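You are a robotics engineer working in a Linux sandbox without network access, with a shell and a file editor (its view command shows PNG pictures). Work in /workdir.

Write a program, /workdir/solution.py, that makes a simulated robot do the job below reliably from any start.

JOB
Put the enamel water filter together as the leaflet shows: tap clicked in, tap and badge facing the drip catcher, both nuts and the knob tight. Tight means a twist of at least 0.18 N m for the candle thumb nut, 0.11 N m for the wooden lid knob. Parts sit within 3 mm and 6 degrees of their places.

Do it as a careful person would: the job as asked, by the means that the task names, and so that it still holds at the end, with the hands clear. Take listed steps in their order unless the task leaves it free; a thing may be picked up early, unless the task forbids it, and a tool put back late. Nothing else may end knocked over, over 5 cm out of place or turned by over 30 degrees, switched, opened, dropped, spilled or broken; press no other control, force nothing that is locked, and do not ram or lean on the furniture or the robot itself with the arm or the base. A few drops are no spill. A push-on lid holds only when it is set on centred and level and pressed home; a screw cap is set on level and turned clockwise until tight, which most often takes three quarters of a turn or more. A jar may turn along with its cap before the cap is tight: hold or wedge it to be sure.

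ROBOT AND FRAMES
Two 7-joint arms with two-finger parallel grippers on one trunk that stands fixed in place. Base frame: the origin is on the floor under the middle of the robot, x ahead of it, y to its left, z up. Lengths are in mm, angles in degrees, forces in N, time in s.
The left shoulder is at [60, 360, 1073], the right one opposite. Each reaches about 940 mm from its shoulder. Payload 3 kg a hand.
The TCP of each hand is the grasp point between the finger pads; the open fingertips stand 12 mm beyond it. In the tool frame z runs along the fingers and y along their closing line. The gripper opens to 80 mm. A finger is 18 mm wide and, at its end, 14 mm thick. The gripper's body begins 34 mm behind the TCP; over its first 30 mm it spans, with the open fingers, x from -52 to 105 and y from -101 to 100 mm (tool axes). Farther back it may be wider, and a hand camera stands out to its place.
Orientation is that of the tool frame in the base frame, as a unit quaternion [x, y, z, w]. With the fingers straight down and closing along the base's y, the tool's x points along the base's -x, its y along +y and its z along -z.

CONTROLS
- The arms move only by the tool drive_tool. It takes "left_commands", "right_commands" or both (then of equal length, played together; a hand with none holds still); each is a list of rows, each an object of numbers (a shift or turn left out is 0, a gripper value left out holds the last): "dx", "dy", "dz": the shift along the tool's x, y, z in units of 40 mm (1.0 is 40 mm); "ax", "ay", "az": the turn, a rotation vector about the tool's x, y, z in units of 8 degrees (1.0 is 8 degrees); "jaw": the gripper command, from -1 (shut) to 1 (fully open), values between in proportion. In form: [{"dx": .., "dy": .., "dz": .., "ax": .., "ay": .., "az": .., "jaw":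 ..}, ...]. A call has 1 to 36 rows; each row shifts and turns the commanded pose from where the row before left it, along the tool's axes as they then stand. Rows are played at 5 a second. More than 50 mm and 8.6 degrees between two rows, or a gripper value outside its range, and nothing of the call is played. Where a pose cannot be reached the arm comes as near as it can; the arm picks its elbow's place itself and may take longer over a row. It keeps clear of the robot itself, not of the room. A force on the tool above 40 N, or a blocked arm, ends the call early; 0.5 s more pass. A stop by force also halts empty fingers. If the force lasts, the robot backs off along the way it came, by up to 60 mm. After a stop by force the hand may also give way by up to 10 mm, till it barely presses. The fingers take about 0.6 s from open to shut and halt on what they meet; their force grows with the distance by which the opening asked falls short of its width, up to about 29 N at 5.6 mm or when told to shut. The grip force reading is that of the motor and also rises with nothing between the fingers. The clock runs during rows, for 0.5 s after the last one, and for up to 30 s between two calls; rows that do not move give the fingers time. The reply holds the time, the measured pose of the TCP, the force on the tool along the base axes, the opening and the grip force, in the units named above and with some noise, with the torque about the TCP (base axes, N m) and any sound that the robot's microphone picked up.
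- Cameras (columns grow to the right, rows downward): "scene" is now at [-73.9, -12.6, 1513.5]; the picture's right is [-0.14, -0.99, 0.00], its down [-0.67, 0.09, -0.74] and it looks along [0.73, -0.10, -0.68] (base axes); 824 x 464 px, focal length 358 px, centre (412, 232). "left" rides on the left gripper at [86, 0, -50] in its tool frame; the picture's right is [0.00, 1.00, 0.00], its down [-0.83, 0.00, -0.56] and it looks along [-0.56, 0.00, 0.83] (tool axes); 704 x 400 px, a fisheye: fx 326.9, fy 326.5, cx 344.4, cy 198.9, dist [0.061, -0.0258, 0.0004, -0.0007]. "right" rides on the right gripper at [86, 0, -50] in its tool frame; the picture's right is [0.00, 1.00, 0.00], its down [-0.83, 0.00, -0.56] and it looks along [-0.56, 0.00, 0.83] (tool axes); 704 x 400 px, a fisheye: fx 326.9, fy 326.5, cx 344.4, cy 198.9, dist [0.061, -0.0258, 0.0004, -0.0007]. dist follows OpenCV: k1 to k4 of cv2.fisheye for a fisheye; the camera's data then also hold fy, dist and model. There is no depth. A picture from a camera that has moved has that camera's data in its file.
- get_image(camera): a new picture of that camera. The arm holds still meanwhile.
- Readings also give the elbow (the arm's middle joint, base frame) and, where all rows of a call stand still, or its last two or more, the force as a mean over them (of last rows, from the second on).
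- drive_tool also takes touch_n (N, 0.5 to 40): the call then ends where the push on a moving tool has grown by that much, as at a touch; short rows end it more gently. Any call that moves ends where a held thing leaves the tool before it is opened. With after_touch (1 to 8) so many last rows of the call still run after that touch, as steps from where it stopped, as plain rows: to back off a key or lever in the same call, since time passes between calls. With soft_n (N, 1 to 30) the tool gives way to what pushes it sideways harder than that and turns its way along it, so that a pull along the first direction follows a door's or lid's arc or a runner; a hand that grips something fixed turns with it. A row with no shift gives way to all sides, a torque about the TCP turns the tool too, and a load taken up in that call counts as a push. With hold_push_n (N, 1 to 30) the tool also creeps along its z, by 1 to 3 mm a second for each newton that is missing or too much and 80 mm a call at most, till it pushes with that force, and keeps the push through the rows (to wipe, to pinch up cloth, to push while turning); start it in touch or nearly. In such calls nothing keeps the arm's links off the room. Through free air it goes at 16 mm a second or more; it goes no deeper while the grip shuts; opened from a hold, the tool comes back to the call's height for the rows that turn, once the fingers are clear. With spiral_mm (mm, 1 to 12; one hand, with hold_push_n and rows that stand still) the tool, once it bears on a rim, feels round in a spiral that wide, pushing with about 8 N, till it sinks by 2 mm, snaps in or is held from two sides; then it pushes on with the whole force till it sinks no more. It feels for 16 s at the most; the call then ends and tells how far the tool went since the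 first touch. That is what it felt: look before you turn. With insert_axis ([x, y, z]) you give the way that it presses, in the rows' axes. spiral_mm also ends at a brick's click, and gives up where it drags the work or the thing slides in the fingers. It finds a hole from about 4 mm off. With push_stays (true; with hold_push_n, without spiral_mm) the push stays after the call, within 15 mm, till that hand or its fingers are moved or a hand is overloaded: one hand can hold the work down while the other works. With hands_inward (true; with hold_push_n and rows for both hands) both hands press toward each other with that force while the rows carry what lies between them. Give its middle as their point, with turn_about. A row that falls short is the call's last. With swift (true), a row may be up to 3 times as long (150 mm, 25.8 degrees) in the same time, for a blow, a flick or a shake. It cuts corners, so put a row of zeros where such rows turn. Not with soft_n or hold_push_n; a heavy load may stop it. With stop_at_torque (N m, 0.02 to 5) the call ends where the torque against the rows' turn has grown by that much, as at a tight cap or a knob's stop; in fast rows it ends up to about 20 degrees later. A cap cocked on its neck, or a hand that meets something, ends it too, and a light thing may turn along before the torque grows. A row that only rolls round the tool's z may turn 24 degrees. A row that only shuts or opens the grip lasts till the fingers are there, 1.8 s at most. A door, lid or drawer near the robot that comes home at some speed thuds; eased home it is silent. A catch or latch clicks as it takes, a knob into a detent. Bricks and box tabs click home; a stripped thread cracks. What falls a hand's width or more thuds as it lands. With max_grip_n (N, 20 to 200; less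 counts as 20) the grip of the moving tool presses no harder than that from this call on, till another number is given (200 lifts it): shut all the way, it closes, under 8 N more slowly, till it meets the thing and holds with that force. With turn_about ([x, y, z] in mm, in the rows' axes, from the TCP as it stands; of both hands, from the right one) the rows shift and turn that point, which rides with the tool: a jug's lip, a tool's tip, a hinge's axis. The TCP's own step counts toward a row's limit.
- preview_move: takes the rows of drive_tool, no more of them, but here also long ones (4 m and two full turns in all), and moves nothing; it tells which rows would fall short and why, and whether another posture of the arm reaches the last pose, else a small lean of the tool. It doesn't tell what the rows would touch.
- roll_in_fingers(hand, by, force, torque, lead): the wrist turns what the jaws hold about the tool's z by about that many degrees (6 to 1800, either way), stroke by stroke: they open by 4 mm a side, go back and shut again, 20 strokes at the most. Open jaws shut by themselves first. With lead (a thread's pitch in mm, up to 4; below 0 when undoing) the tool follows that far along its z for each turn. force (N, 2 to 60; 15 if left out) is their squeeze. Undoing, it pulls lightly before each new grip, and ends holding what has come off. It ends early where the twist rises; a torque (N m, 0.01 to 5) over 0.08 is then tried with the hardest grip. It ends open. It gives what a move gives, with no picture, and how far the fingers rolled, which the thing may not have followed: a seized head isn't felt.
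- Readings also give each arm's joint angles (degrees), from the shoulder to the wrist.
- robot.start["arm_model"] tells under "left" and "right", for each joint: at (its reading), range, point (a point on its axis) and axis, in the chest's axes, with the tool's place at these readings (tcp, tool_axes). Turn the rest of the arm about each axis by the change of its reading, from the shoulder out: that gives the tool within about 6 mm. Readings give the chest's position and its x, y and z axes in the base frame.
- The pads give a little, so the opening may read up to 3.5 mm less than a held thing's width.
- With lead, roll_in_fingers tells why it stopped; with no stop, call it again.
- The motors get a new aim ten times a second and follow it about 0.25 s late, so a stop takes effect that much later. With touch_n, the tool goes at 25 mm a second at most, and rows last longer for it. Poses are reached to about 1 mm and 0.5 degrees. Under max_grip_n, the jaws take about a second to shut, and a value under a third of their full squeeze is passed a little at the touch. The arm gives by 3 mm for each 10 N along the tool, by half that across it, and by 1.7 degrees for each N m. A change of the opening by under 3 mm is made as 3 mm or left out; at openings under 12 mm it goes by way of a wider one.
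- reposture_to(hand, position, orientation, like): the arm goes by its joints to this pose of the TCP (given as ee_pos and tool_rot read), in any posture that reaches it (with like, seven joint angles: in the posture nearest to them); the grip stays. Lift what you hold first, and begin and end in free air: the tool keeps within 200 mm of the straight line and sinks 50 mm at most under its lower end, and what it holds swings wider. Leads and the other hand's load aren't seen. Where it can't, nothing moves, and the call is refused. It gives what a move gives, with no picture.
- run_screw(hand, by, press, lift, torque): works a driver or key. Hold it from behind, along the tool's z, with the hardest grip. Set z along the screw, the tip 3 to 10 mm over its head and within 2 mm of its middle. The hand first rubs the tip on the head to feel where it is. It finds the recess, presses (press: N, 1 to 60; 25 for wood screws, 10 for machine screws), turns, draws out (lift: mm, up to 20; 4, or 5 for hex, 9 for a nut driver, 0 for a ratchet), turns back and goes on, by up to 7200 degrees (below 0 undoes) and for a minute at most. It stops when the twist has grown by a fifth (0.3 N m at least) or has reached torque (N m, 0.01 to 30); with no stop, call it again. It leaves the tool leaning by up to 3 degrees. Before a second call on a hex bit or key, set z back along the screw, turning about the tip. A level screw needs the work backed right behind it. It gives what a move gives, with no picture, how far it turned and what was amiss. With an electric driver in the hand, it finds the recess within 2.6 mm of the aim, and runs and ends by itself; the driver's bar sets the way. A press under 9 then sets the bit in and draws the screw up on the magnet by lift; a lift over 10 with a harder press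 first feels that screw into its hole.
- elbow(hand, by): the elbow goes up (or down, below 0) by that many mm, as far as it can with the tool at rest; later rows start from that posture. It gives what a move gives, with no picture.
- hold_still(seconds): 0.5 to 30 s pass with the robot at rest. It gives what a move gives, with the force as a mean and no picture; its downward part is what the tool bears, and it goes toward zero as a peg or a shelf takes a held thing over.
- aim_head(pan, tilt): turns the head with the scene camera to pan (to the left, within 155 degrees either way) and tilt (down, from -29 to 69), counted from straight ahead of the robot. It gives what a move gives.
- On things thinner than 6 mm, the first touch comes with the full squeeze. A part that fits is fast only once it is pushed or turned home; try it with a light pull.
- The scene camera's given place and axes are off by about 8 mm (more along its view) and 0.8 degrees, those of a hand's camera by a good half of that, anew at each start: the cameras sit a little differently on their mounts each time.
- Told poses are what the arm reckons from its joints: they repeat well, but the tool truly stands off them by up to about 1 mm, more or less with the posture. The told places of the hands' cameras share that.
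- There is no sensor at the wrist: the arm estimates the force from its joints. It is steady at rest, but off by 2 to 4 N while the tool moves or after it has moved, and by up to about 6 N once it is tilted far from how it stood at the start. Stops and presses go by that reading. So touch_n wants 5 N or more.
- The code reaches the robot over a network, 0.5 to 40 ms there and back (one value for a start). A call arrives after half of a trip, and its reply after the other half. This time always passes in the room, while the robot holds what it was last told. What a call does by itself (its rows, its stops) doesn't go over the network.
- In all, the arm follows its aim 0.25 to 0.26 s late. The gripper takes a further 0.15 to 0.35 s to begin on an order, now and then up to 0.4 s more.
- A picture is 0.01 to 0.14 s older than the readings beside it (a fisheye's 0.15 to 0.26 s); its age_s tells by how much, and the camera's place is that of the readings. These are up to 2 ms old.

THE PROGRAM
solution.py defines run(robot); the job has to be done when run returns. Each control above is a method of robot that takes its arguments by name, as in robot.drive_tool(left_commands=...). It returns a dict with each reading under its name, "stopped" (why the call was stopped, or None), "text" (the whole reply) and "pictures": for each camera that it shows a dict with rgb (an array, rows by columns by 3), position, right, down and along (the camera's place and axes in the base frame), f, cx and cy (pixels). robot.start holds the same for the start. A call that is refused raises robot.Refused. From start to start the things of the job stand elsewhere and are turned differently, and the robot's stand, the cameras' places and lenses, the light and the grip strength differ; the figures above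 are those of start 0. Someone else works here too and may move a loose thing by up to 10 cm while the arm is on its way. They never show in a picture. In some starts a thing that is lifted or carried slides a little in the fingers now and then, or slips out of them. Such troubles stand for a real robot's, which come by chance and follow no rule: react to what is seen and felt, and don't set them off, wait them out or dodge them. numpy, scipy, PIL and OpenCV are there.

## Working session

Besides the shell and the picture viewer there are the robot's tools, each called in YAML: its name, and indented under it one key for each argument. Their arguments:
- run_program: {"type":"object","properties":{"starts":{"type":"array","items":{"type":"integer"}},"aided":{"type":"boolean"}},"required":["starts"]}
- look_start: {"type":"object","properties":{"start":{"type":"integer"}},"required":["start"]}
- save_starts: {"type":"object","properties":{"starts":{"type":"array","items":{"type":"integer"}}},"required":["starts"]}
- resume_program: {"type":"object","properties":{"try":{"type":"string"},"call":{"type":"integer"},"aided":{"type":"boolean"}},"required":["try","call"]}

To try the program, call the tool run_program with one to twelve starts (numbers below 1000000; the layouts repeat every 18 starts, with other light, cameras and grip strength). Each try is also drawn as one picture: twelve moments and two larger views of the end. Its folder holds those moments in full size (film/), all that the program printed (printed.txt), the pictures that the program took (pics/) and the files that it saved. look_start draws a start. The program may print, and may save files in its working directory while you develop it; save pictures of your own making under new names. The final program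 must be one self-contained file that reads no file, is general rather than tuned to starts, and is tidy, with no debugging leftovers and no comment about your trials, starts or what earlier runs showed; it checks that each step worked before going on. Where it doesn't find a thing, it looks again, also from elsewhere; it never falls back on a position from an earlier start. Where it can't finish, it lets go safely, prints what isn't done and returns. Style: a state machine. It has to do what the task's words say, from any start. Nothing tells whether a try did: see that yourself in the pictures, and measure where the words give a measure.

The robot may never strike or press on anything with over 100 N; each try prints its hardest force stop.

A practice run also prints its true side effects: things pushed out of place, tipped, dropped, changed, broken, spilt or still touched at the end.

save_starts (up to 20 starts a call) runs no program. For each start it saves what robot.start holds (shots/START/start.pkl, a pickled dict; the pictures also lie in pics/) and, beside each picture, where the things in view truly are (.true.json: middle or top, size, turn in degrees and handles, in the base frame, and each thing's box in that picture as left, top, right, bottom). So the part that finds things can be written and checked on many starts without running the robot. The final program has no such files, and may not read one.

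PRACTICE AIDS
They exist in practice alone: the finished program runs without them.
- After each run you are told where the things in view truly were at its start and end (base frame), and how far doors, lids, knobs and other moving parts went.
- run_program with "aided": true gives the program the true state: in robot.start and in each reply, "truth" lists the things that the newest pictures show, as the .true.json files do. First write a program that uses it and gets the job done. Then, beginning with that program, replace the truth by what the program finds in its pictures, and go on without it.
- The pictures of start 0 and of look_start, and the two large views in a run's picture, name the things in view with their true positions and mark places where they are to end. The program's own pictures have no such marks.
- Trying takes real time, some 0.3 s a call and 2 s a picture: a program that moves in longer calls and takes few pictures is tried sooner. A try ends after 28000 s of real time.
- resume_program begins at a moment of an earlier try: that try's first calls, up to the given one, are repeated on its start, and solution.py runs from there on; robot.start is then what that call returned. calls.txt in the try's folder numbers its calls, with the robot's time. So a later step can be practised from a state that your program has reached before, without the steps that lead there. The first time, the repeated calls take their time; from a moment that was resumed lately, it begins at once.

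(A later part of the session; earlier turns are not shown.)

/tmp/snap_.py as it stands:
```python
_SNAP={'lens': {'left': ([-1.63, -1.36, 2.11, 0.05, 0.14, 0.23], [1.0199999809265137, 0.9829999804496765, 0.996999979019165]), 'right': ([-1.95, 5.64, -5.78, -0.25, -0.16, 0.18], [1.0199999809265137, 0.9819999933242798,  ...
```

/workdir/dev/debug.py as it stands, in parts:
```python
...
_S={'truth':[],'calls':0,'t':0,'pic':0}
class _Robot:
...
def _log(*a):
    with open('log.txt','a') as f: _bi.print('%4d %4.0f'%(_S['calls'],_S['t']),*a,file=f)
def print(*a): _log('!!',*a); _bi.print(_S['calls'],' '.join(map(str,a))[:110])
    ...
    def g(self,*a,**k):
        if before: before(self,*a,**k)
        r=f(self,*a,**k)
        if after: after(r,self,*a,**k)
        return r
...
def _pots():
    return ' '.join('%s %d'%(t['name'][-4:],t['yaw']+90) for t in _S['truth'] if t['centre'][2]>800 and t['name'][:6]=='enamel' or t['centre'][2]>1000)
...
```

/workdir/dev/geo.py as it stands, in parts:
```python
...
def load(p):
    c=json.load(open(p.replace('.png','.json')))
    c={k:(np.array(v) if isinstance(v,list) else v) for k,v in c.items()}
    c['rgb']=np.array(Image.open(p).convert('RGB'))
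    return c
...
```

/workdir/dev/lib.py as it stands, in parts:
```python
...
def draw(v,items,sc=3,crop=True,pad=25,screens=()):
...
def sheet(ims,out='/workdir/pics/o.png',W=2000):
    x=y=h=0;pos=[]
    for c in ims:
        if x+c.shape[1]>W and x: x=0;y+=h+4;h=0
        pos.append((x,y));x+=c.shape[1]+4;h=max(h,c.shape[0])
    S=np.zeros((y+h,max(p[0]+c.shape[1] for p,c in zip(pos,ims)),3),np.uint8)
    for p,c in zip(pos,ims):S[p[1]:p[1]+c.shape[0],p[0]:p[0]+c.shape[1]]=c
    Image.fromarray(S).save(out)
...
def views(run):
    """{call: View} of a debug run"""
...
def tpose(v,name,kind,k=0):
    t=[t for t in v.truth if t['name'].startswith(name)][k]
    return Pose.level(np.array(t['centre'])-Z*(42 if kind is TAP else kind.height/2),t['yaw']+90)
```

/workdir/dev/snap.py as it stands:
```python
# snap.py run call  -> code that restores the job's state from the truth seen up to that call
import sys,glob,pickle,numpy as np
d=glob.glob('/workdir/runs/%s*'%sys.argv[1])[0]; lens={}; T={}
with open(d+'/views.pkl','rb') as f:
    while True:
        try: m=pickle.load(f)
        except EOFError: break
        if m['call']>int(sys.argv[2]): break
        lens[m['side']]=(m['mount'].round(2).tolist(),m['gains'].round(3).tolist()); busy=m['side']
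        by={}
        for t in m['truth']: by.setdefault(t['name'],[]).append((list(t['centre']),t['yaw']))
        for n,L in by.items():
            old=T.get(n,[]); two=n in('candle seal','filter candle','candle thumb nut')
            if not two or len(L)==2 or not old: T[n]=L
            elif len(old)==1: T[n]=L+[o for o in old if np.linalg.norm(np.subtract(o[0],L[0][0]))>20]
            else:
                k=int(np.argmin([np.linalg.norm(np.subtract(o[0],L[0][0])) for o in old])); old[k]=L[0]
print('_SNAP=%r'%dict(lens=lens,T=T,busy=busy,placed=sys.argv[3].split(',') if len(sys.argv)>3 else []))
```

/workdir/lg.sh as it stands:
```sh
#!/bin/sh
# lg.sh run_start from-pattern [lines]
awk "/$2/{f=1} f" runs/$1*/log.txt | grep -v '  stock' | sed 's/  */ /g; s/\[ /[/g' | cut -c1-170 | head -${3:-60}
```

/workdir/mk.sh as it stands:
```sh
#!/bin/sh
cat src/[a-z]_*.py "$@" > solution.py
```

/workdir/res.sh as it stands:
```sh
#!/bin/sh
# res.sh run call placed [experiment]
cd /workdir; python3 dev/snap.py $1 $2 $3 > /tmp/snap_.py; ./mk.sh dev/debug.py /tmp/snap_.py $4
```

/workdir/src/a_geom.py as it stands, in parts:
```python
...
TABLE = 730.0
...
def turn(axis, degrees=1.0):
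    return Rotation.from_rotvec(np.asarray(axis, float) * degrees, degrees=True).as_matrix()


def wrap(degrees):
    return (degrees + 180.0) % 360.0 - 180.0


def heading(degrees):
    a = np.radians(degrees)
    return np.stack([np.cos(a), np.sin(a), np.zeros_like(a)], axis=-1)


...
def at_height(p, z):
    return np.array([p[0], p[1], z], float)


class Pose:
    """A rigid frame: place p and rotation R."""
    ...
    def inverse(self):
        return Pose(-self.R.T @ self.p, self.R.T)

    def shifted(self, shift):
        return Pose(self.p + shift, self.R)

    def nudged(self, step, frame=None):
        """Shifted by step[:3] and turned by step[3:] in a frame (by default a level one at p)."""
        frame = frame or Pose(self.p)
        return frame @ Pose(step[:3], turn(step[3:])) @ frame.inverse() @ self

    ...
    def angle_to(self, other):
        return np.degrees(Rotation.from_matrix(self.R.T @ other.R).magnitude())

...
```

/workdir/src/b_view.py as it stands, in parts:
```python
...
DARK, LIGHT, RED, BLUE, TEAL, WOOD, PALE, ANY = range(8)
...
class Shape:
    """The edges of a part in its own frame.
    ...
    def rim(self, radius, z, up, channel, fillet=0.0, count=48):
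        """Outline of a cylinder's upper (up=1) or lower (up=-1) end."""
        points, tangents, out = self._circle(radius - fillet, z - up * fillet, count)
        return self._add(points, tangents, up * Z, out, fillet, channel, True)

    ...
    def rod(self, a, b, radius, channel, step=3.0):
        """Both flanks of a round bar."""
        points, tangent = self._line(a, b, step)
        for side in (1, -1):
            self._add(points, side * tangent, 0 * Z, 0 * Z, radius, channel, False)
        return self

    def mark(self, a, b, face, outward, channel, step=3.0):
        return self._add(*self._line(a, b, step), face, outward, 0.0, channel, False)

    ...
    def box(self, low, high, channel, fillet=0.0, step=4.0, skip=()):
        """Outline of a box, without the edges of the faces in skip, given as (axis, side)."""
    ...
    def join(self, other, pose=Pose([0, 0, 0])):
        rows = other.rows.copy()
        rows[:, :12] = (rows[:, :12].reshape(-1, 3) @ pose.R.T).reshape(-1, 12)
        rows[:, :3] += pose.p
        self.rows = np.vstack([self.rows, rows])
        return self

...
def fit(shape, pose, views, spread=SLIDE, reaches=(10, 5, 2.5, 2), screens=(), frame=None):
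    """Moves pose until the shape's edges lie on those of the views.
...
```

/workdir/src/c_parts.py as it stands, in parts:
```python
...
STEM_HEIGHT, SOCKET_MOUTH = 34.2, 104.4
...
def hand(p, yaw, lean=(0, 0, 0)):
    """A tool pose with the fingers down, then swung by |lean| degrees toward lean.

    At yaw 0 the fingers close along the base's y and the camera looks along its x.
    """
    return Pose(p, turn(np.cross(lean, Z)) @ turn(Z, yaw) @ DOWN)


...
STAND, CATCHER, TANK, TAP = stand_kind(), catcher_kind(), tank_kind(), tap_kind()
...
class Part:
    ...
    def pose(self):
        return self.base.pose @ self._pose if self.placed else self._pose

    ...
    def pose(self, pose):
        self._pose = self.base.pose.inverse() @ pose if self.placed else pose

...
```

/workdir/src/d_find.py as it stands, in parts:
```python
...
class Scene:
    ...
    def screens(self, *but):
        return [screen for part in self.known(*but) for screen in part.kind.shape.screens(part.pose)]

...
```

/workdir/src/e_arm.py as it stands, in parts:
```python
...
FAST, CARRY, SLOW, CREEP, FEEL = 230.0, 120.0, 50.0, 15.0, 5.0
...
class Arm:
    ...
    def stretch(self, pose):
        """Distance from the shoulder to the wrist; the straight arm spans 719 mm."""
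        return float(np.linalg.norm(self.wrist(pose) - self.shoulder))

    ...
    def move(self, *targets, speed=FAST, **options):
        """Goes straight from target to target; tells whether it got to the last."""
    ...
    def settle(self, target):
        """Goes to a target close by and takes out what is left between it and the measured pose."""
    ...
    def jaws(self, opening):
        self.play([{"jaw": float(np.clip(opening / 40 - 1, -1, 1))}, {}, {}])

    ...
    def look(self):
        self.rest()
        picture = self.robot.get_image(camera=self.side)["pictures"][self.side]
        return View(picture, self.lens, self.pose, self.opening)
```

View /workdir/pics/o.png

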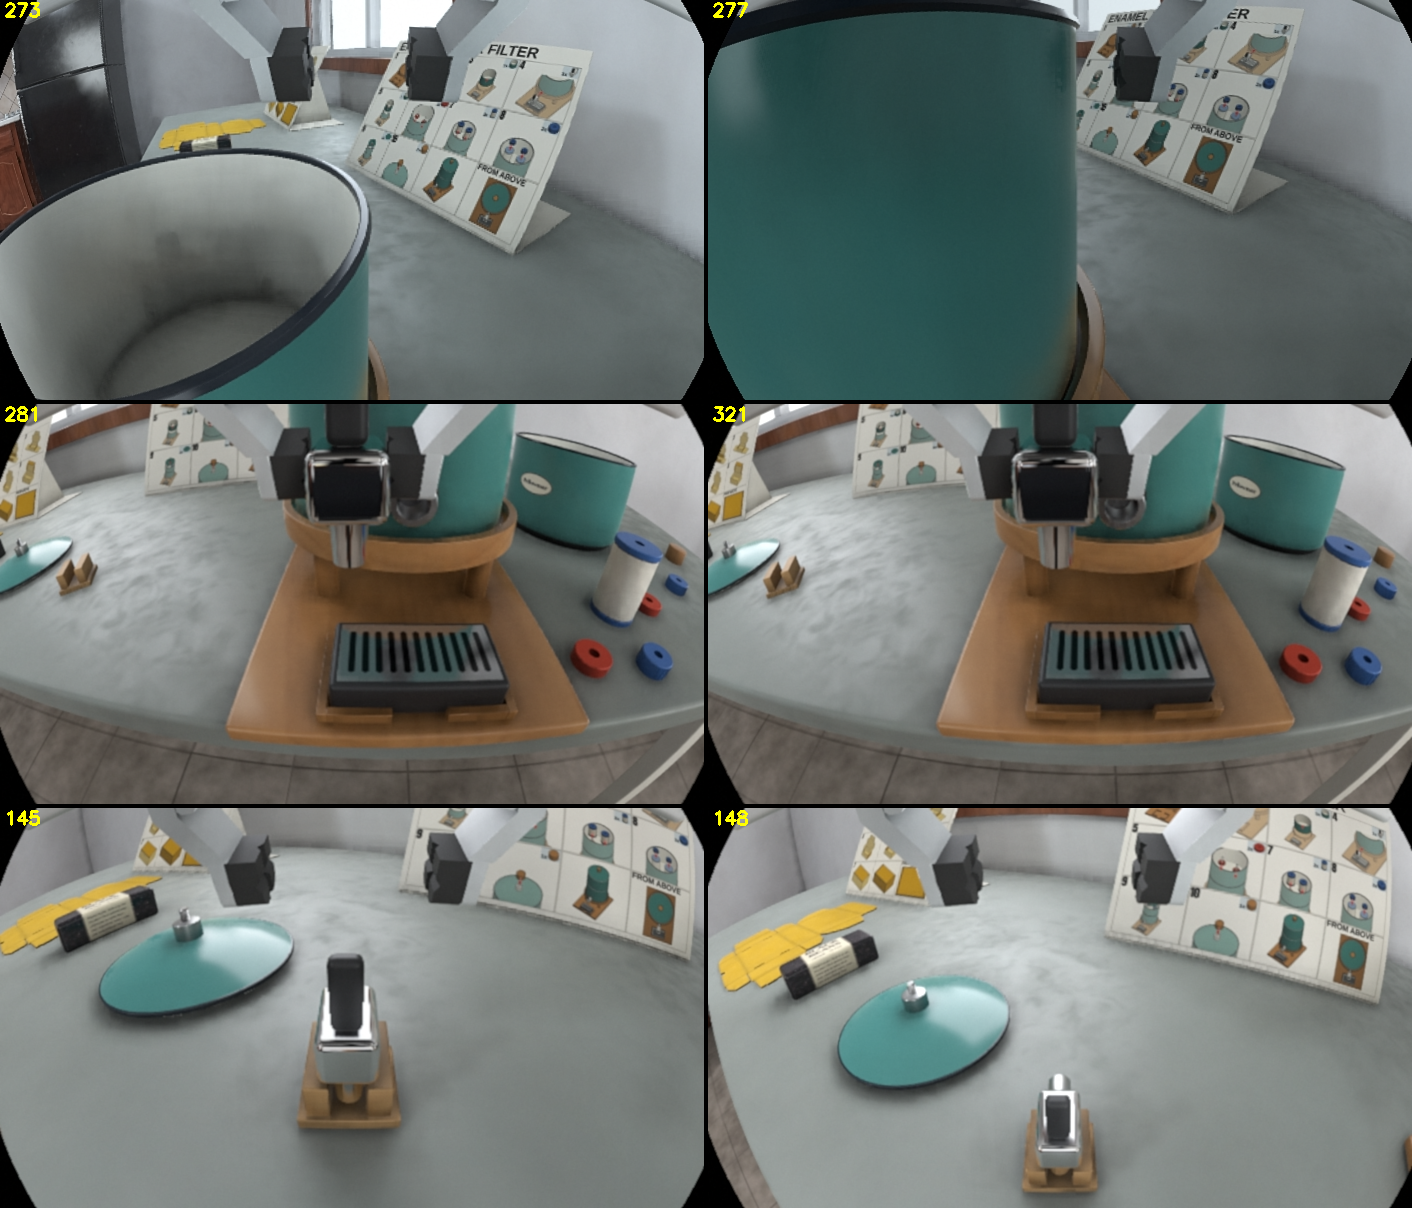

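```bash
cd /workdir && cat > /tmp/k.py <<'E'
import pickle,glob,sys,numpy as np
np.set_printoptions(suppress=True,precision=1,linewidth=200)
def show(run,a,b):
  f=open(glob.glob('/workdir/runs/%s*'%run)[0]+'/views.pkl','rb')
  while True:
    try: m=pickle.load(f)
    except EOFError: break
    if a<=m['call']<=b:
        print(run,m['call'],m['side'],m['p'],m['joints'],round(m['opening'],1),[(t['name'][-5:],t['centre'],t['yaw'],t['tilt']) for t in m['truth'] if any(n in t['name'] for n in sys.argv[1].split(','))])
for r in sys.argv[2:]:
    run,a,b=r.split(':'); show(run,int(a),int(b))
E
cp /tmp/k.py dev/k.py; python3 dev/k.py tank,stand 042_start6:272:325 042_start2:369:380; for s in 0 1 4 5; do ./lg.sh 042_start$s '== fit_tap' 12 | grep -v hold | cut -c1-120| sed '/== place_tank/,$d'; done
```

```text
042_start6 273 right [779.2 -75.4 966.2] [ 21.6  37.3  -3.3  86.4  36.5  39.9 -68.5] 29.4 [('stand', [663.0, -38.0, 767.0], -89.0, 0), (' tank', [705.0, -39.0, 856.0], -87.0, 0)]
042_start6 277 right [779.8 -74.1 906. ] [ 20.3  42.6  -0.9  86.3  38.6  34.9 -71.9] 29.4 [('stand', [663.0, -38.0, 767.0], -89.0, 0), (' tank', [705.0, -39.0, 856.0], -87.0, 0)]
042_start6 281 left [536.3  -6.8 866.6] [ 33.4  23.    3.9 124.1 -39.6  22.5  75. ] 23.6 [('stand', [663.0, -38.0, 767.0], -89.0, 0), (' tank', [706.0, -36.0, 856.0], -90.0, 0)]
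042_start6 321 left [539.   -6.5 867.9] [ 34.   23.    3.1 123.9 -39.3  22.3  74.7] 23.6 [('stand', [669.0, -39.0, 767.0], -89.0, 0), (' tank', [709.0, -37.0, 857.0], -90.0, 0)]
042_start2 369 right [777.9 -74.7 964.5] [  2.1  38.8  21.2  88.5  14.7  34.4 -57.2] 29.7 [('stand', [662.0, -38.0, 767.0], -89.0, 0), (' tank', [706.0, -38.0, 856.0], -88.0, 0)]
042_start2 373 right [778.1 -73.8 904.1] [  2.4  44.4  21.3  88.7  14.5  29.1 -59.3] 29.7 [('stand', [662.0, -38.0, 767.0], -89.0, 0), (' tank', [706.0, -38.0, 856.0], -88.0, 0)]
042_start2 377 left [539.3  -6.  869.9] [ 89.   34.3 -47.4 125.3  28.4  19.   26.7] 23.5 [('stand', [662.0, -38.0, 767.0], -89.0, 0), (' tank', [704.0, -36.0, 856.0], -89.0, 0)]
 181 294 == fit_tap
 181 294 plan tap 2.9 left [675. 189. 774.] yaw -19 lean 20 -> [537. -84. 840.] yaw -0 lean 20
 185 300 see tap 50/74 [688.6 184.1 730.5] err [2.6 -0.9 0.5] yaw -1.6
 190 314 plan tank 2.0 right [785. -106. 898.] yaw 75 lean 15 -> [785. -106. 898.] yaw 75 lean 15
 194 319 see tank 65/81 [705.1 -84.2 796.5] err [0.1 -0.2 0.5] yaw -0.2
 198 326 see tank 16/30 [708.4 -84.5 796.7] err [3.4 -0.5 0.7] yaw -0.2
 202 331 see tank 17/29 [705.1 -84.8 797.4] err [-1.9 -2.8 1.4] yaw 0.8
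 216 352 heard: snap
 222 357 pushed True [580. -83.9 839.3] [-4.2 -0.4 -4.3]
 230 370 see stand 123/141 [665.9 -83.9 729.8] err [-0.1 0.1 -0.2] yaw 0.2
 230 370 see stand 124/142 [665.9 -83.9 729.8] err [-0.1 0.1 -0.2] yaw 0.2
 230 370 see tank 71/74 [706.5 -83.5 796.1] tilt 0.2 err [-0.3 0.6 0.1] yaw 0.8
 226 368 == fit_tap
 226 368 plan tap 4.4 left [603. 414. 774.] yaw -15 lean 20 -> [539. -8. 840.] yaw 8 lean 20
 230 374 see tap 45/72 [618.7 409.9 729. ] err [3.7 -2.1 -1. ] yaw -2.2
 235 389 plan tank 5.0 right [788. 6. 905.] yaw 83 lean 30 -> [788. 6. 905.] yaw 83 lean 30
 239 395 see tank 64/86 [705.8 16.6 797.4] err [0.8 -0.4 1.4] yaw 0.3
 243 402 see tank 4/15 [708.4 12.1 795.8] err [3.4 -4.9 -0.2] yaw 0.3
 247 407 see tank 33/36 [705.7 18.3 794.9] err [1.7 1.3 -1.1] yaw 1.3
 257 424 heard: snap
 260 427 pushed True [577.6 0.5 838.3] [-5.3 1.1 -4. ]
 268 440 see stand 125/141 [663. 11.9 730. ] err [-0. -0.1 0. ] yaw -0.2
 268 440 see stand 125/141 [663. 11.9 730. ] err [-0. -0.1 0. ] yaw -0.2
 268 440 see tank 71/77 [703.4 17.5 796.3] tilt 0.1 err [-0.6 -0.5 0.3] yaw 1.2
 172 292 == fit_tap
 172 292 plan tap 3.9 left [596. 181. 774.] yaw -23 lean 20 -> [540. -95. 840.] yaw 1 lean 20
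 176 298 see tap 48/76 [610.3 175.3 730. ] err [3.3 -1.7 0. ] yaw -0.6
 181 311 plan tank 3.5 right [780. -134. 905.] yaw 61 lean 30 -> [780. -134. 905.] yaw 61 lean 30
 185 316 see tank 64/88 [706.9 -91.7 797. ] err [-0.1 0.3 1. ] yaw -0.3
 189 323 see tank 3/16 [706.8 -97.2 795.6] err [-0.2 -5.2 -0.4] yaw -0.3
 193 328 see tank 17/26 [707. -90.2 797. ] err [-1. 1.8 1. ] yaw 0.7
 209 351 heard: snap
 214 356 pushed True [583. -92.1 839. ] [-5.8 2.3 -4.9]
 222 368 see stand 116/141 [665.9 -92.3 730.8] err [-0.1 -0.3 0.8] yaw 0.4
 222 368 see stand 116/141 [665.9 -92.4 730.8] err [-0.1 -0.4 0.8] yaw 0.4
 222 368 see tank 71/74 [707.9 -92.3 796.7] tilt 0.2 err [-0.9 -0.1 0.7] yaw 0.8
 186 321 == fit_tap
 186 321 plan tap 4.1 left [612. 451. 774.] yaw -2 lean 20 -> [539. -14. 840.] yaw 3 lean 20
 190 327 see tap 54/74 [628.5 450.1 728.5] err [4.5 -0.9 -1.5] yaw -0.4
 195 342 plan tank 3.5 right [781. -43. 905.] yaw 63 lean 30 -> [781. -43. 905.] yaw 63 lean 30
 199 348 see tank 56/81 [707.1 -4.9 795.4] err [0.1 -0.9 -0.6] yaw -0.0
 203 355 see tank 5/15 [708.8 -8.6 795.8] err [1.8 -4.6 -0.2] yaw -0.0
 207 360 see tank 17/32 [707.2 -4.8 797.1] err [-0.8 -1.8 1.1] yaw 1.0
 227 386 heard: snap
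 232 392 pushed True [581. -10.8 839.3] [-3.2 1.3 -3.5]
 240 405 see stand 122/141 [666. -6.2 730.2] err [-0. -1.2 0.2] yaw 0.0
 240 405 see stand 121/141 [666. -6.2 730.1] err [-0. -1.2 0.1] yaw -0.0
 240 405 see tank 71/74 [707.4 -3.9 796.3] tilt 0.2 err [-0.4 -0.8 0.3] yaw 0.9
```

```bash
cd /workdir/dev && cat > t20.py <<'E'
from lib import *
ims=[]
for run,c in (('042_start6',145),('042_start2',197),('042_start0',185),('042_start1',230),('042_start5',190),('042_start6',148)):
    v=views(run)[c]; p=tpose(v,'push-in',TAP); p=Pose(at_height(p.p,TABLE),p.R)
    f=fit(TAP.shape,p,[v],(10,10,1.5,0,0,10),(12,6,3,2)); g=fit(TAP.shape,p,[v],(1,1,0,0,0,1),(2,2))
    print(run,f.hits,f.expected,p.inverse()(f.pose.p),'|',g.hits,g.expected,p.inverse()(g.pose.p))
    ims.append(draw(v,[(TAP.shape,p)],sc=4,pad=14))
sheet(ims,W=1500)
E
python3 t20.py
```

```text
042_start6 45 75 [ 4.48  0.54 -0.52] | 53 74 [0.22 0.48 0.  ]
042_start2 45 74 [ 3.74  0.18 -0.78] | 52 75 [0.17 0.19 0.  ]
042_start0 50 74 [2.73 0.02 0.48] | 54 75 [-0.44  0.26  0.  ]
042_start1 45 72 [ 4.12 -1.16 -1.05] | 46 74 [-0.16 -0.62  0.  ]
042_start5 56 74 [ 4.5  -0.69 -1.45] | 59 74 [ 0.01 -0.71  0.  ]
042_start6 65 93 [ 2.45  1.04 -0.16] | 61 93 [-0.84  0.54  0.  ]
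```

View /workdir/pics/o.png

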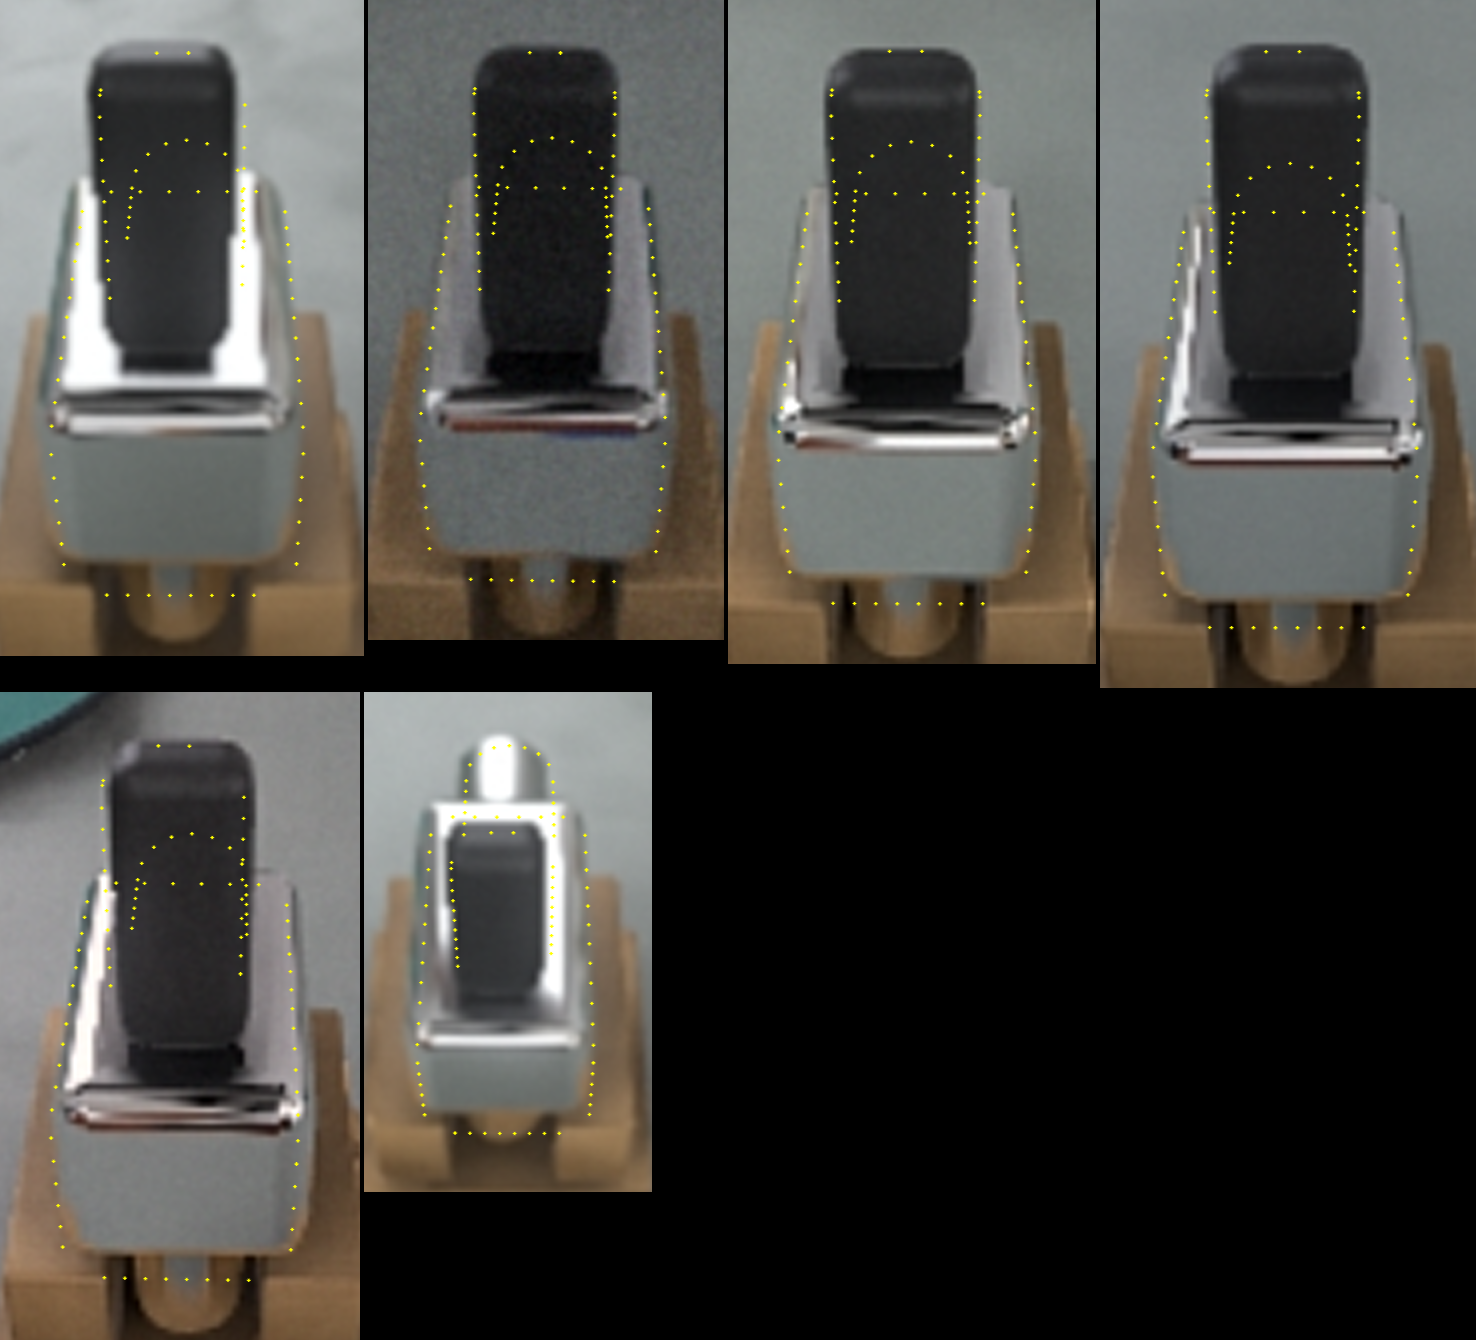

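```bash
cd /workdir/dev && cat > t21.py <<'E'
from lib import *
import re
def mk(z,back=10.3,w=11,lev=5.7,top=75.1):
    stem = Shape().rod(Z * 13, Z * 26, 6.8, ANY, step=2).rim(6.8, 27.7, 1, ANY, 2, count=16)
    shape = Shape(([-20.5, 0, 45], 5.5, 29), ([-19.5, 0, 26], 9.5, 17), ([0, 0, 26], 9.5, 17))
    shape.box([-30, -w, 25], [back, w, 44.4], ANY, 1.5, step=3, skip=[(2, 0)])
    if z: shape.mark([-30, -8, z], [-30, 8, z], -X, -Z, ANY, step=2)
    shape.box([-24.5, -lev, 49], [-16.4, lev, top], DARK, 3.2, step=1.5, skip=[(2, 0)])
    return shape.join(stem, Pose(Z * STEM_HEIGHT, turn(Y, 90)))
VV=[]
for s in (0,1,2,4,5,6):
    run='042_start%d'%s; V=views(run)
    for l in open('/workdir/runs/%s/log.txt'%run):
        if ' see tap ' in l and ' 7' in l.split(']')[0][-7:]:
            v=V[int(l.split()[0])]
            try: p=tpose(v,'push-in',TAP)
            except IndexError: continue
            if abs(p.p[2]-730)<3: VV.append((v,Pose(at_height(p.p,TABLE),p.R)))
print(len(VV))
for a in [(24,),(0,),(26,),(27,),(28,),(27.5,11),(27.5,11,11.3),(27.5,11,11.3,6),(27.5,11,11.3,6,75.6),(27.5,11.5,11.3,5.8,75.6)]:
    sh=mk(*a); R=[]
    for v,p in VV:
        f=fit(sh,p.nudged([1.5,1,0,0,0,1]),[v],(10,10,1.5,0,0,10),(12,6,3,2)); R.append([*p.inverse()(f.pose.p),wrap(f.pose.yaw-p.yaw),f.support])
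    R=np.array(R); print(a,R.mean(0),R.std(0),'min sup %.2f'%R[:,4].min())
E
python3 t21.py; cd ..; cat > dev/x4.py <<'E'
def experiment(job):
    arm=job.arms[1]; tank=job.scene.tank
    g=hand([779,-76,905],63,30*heading(63))
    for k in range(2):
        arm.move(g.shifted(Z*60)); _log('hover',arm.pose.p,arm.force,arm.joints, arm.stretch(g))
        r=arm.move(g,speed=CREEP,touch_n=10); _log('down',r,arm.stopped,arm.pose.p,arm.force,arm.joints)
        arm.settle(g); _log('settled',arm.pose.p,arm.force,arm.pose.angle_to(g)); arm.look(); _log(_pots())
    arm.jaws(0); _log('shut',arm.pose.p,arm.force,arm.opening); arm.look(); _log(_S['truth'][:0],[(t['centre'],t['yaw']) for t in _S['truth'] if 'tank' in t['name']])
E
./res.sh 042_start6 157 -tank dev/x4.py
```

```text
23
(24,) [ 3.85  0.77 -1.14  0.91  0.66] [1.43 1.   0.94 1.84 0.07] min sup 0.50
(0,) [-0.53  0.77  0.24  0.96  0.8 ] [1.05 1.1  0.88 1.84 0.06] min sup 0.65
(26,) [ 2.07  0.67 -0.63  0.66  0.76] [0.77 1.01 0.94 1.73 0.08] min sup 0.60
(27,) [ 1.02  0.72 -0.28  0.79  0.79] [0.87 1.02 0.99 1.73 0.06] min sup 0.68
(28,) [ 0.03  0.72 -0.    0.82  0.8 ] [1.   1.04 1.12 1.78 0.07] min sup 0.63
(27.5, 11) [ 0.53  0.62 -0.23  0.55  0.79] [0.94 0.97 1.13 1.65 0.07] min sup 0.64
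(27.5, 11, 11.3) [0.43 0.62 0.04 0.5  0.78] [0.94 0.87 0.97 1.45 0.07] min sup 0.67
(27.5, 11, 11.3, 6) [ 1.68  0.69 -1.18  0.62  0.79] [0.7  0.94 0.96 1.56 0.07] min sup 0.59
(27.5, 11, 11.3, 6, 75.6) [ 2.    0.64 -1.66  0.47  0.78] [0.75 0.96 1.   1.64 0.07] min sup 0.60
(27.5, 11.5, 11.3, 5.8, 75.6) [ 1.24  0.59 -0.96  0.38  0.79] [0.86 0.85 1.04 1.52 0.06] min sup 0.70
```

resume_program:
  try: "042_start6"
  call: 157
  aided: true

```text
start 6: the program ran to its end; ended at 293 s after 20 calls; force stops 0; side effects: wf tank is still touched; wf tap is still touched; picture: runs/043_start6/film.png
truly, at the start (base frame, mm): oak filter stand middle [740.0, -28.0, 767.0], turned -88.0 degrees; drip catcher middle [601.0, 232.0, 741.0], turned -86.0 degrees; enamel tank middle [865.0, 210.0, 790.0], turned -83.0 degrees; enamel top chamber middle [850.0, -284.0, 790.0], turned -152.0 degrees; candle seal middle [653.0, -296.0, 735.0], turned -96.0 degrees; filter candle middle [587.0, -467.0, 766.0], turned -152.0 degrees; candle seal middle [582.0, -176.0, 735.0], turned -58.0 degrees; filter candle middle [644.0, -238.0, 766.0], turned -172.0 degrees; enamel lid middle [728.0, 513.0, 755.0], turned 140.0 degrees; push-in tap middle [690.0, 333.0, 772.0], turned -59.0 degrees; candle thumb nut middle [573.0, -238.0, 737.0], turned -45.0 degrees; candle thumb nut middle [693.0, -387.0, 737.0], turned -96.0 degrees; wooden lid knob middle [561.0, -66.0, 741.0], turned 89.0 degrees; tap rest middle [684.0, 329.0, 742.0], turned -59.0 degrees
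truly, at the end (base frame, mm): oak filter stand middle [663.0, -38.0, 767.0], turned -89.0 degrees; drip catcher middle [559.0, -40.0, 755.0], turned -89.0 degrees; enamel tank middle [705.0, -38.0, 856.0], turned -88.0 degrees; enamel top chamber middle [850.0, -284.0, 790.0], turned -152.0 degrees; candle seal middle [653.0, -296.0, 735.0], turned -96.0 degrees; filter candle middle [587.0, -467.0, 766.0], turned -152.0 degrees; candle seal middle [582.0, -176.0, 735.0], turned -58.0 degrees; filter candle middle [644.0, -238.0, 766.0], turned -172.0 degrees; enamel lid middle [728.0, 513.0, 755.0], turned 140.0 degrees; push-in tap middle [549.0, -48.0, 837.0], turned -87.0 degrees; candle thumb nut middle [573.0, -238.0, 737.0], turned -45.0 degrees; candle thumb nut middle [693.0, -387.0, 737.0], turned -96.0 degrees; wooden lid knob middle [779.0, -473.0, 741.0], turned 179.0 degrees; tap rest middle [684.0, 329.0, 742.0], turned -59.0 degrees
```

```bash
cd /workdir && cat runs/043*/log.txt | cut -c1-260
```

```text
   1  270 hover [779.4 -76.2 965.8] [-0.1  0.9 -0.6] [  2.3  38.8  20.9  88.2  14.9  34.7 -57.7] 616.4264817515001
   2  275 down True None [780.2 -75.9 905.3] [ 0.2  2.  -1.6] [  2.4  44.4  21.1  88.4  14.8  29.3 -59.9]
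   6  279 settled [779.1 -76.  905.3] [ 1.   1.8 -2.1] 0.4566032989237605
   8  280 tank 3
   9  281 hover [779.1 -75.9 964.6] [ 0.   2.3 -2.6] [  1.6  39.   21.7  88.3  14.9  34.4 -57.8] 616.4264817515001
  10  286 down True None [779.5 -75.  904.8] [ 1.   3.4 -1.7] [  1.8  44.6  21.8  88.5  14.8  29.1 -60. ]
  14  290 settled [779.2 -75.7 904.4] [ 1.2  2.  -1.3] 0.3138644715991344
  16  291 tank 3
  17  292 shut [779.1 -76.1 904.4] [-0.1  0.3 -1.3] 4.2
  19  293 [] [([705.0, -38.0, 856.0], -88.0)]
  19  293 end; cpu 1 s
```

```bash
cd /workdir && python3 dev/k.py zzz 042_start6:32:60 042_start6:157:157 042_start6:213:213  042_start2:206:206 042_start2:259:259 042_start2:315:315; grep -n "reposture" runs/042_start[26]/calls.txt | head -20 | tr '\n' ' '
```

```text
042_start6 32 right [559.9 -65.7 807.5] [ 34.1  29.9  -3.5 120.3   3.2  29.8  28.5] 57.0 []
042_start6 36 right [559.5 -66.2 746.3] [ 33.5  38.1  -2.7 118.    3.8  23.8  28.1] 57.0 []
042_start6 45 right [ 776.8 -472.8  782.3] [-16.7  54.1  10.1  79.9 -11.6  47.1 -92.7] 31.3 []
042_start6 51 right [ 777.  -472.6  808.1] [-17.2  51.3  10.7  80.9 -11.5  48.9 -93.2] 43.3 []
042_start6 56 left [626.2 -31.8 816.8] [39.  43.5 -5.  93.3  5.2 43.5 33.2] 52.0 []
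042_start6 60 left [626.3 -31.  756. ] [38.4 50.4 -4.3 91.   5.6 38.8 33. ] 52.0 []
042_start6 157 right [778.6 -75.1 967.3] [  2.2  38.7  21.   88.2  15.3  34.9 -57.2] 29.3 []
042_start6 213 right [778.9 -75.9 968.4] [ 11.   37.2  10.   87.5  25.8  36.9 -62.9] 29.4 []
042_start2 206 right [778.9 -75.3 968.5] [ -4.5  40.4  29.3  88.8   5.5  33.5 -51.5] 30.0 []
042_start2 259 right [780.5 -74.9 968.9] [  7.3  37.7  14.8  87.9  20.7  35.1 -60.3] 29.4 []
042_start2 315 right [780.3 -74.6 969.3] [ 16.8  36.9   3.1  87.1  31.1  37.3 -65.7] 29.7 []
runs/042_start2/calls.txt:357:357 610.4 s reposture_to runs/042_start2/calls.txt:404:404 687.6 s reposture_to runs/042_start6/calls.txt:244:244 423.6 s reposture_to runs/042_start6/calls.txt:590:590 872.4 s reposture_to runs/042_start6/calls.txt:605:605 893.0 s reposture_to runs/042_start6/calls.txt:648:648 958.4 s reposture_to runs/042_start6/calls.txt:663:663 978.6 s reposture_to runs/042_start6/calls.txt:706:706 1044.7 s reposture_to runs/042_start6/calls.txt:721:721 1064.9 s reposture_to runs/042_start6/calls.txt:792:792 1172.1 s reposture_to runs/042_start6/calls.txt:807:807 1192.5 s reposture_to runs/042_start6/calls.txt:878:878 1300.8 s reposture_to runs/042_start6/calls.txt:893:893 1321.1 s reposture_to runs/042_start6/calls.txt:964:964 1429.0 s reposture_to runs/042_start6/calls.txt:979:979 1449.3 s reposture_to runs/042_start6/calls.txt:1311:1311 1884.5 s reposture_to runs/042_start6/calls.txt:1326:1326 1913.5 s reposture_to runs/042_start6/calls.txt:1369:1369 1979.4 s reposture_to runs/042_start6/calls.txt:1383:1383 2009.1 s reposture_to 
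```

```bash
cd /workdir/dev && cat > t22.py <<'E'
from lib import *
ims=[]
for run,c in (('042_start1',118),('042_start6',87)):
    v=views(run)[c]; p=tpose(v,'oak',STAND); p=Pose(at_height(p.p,TABLE),p.R)
    ims.append(draw(v,[(STAND.shape,p)],sc=1,crop=False,screens=STAND.shape.screens(p)))
sheet(ims,W=1500)
E
python3 t22.py; cd ..; grep -h "search.*True" runs/042*/log.txt | head; grep -h "STOP" runs/042*/log.txt | cut -c1-130| head
```

```text
 110  198     search tank True [899.2 209.5 730. ] err [-0.8  0.5  0. ] yaw -4.8
  59  110     search candle seal True [570.7   4.7 730. ] err [1.7 0.7 0. ]
 908 1437     STOP stopped in row 5 (right hand): it sank and bears again, or is held from two sides; the commanded pose is now t
 670 1180     STOP stopped in row 5 (right hand): it sank and bears again, or is held from two sides; the commanded pose is now t
```

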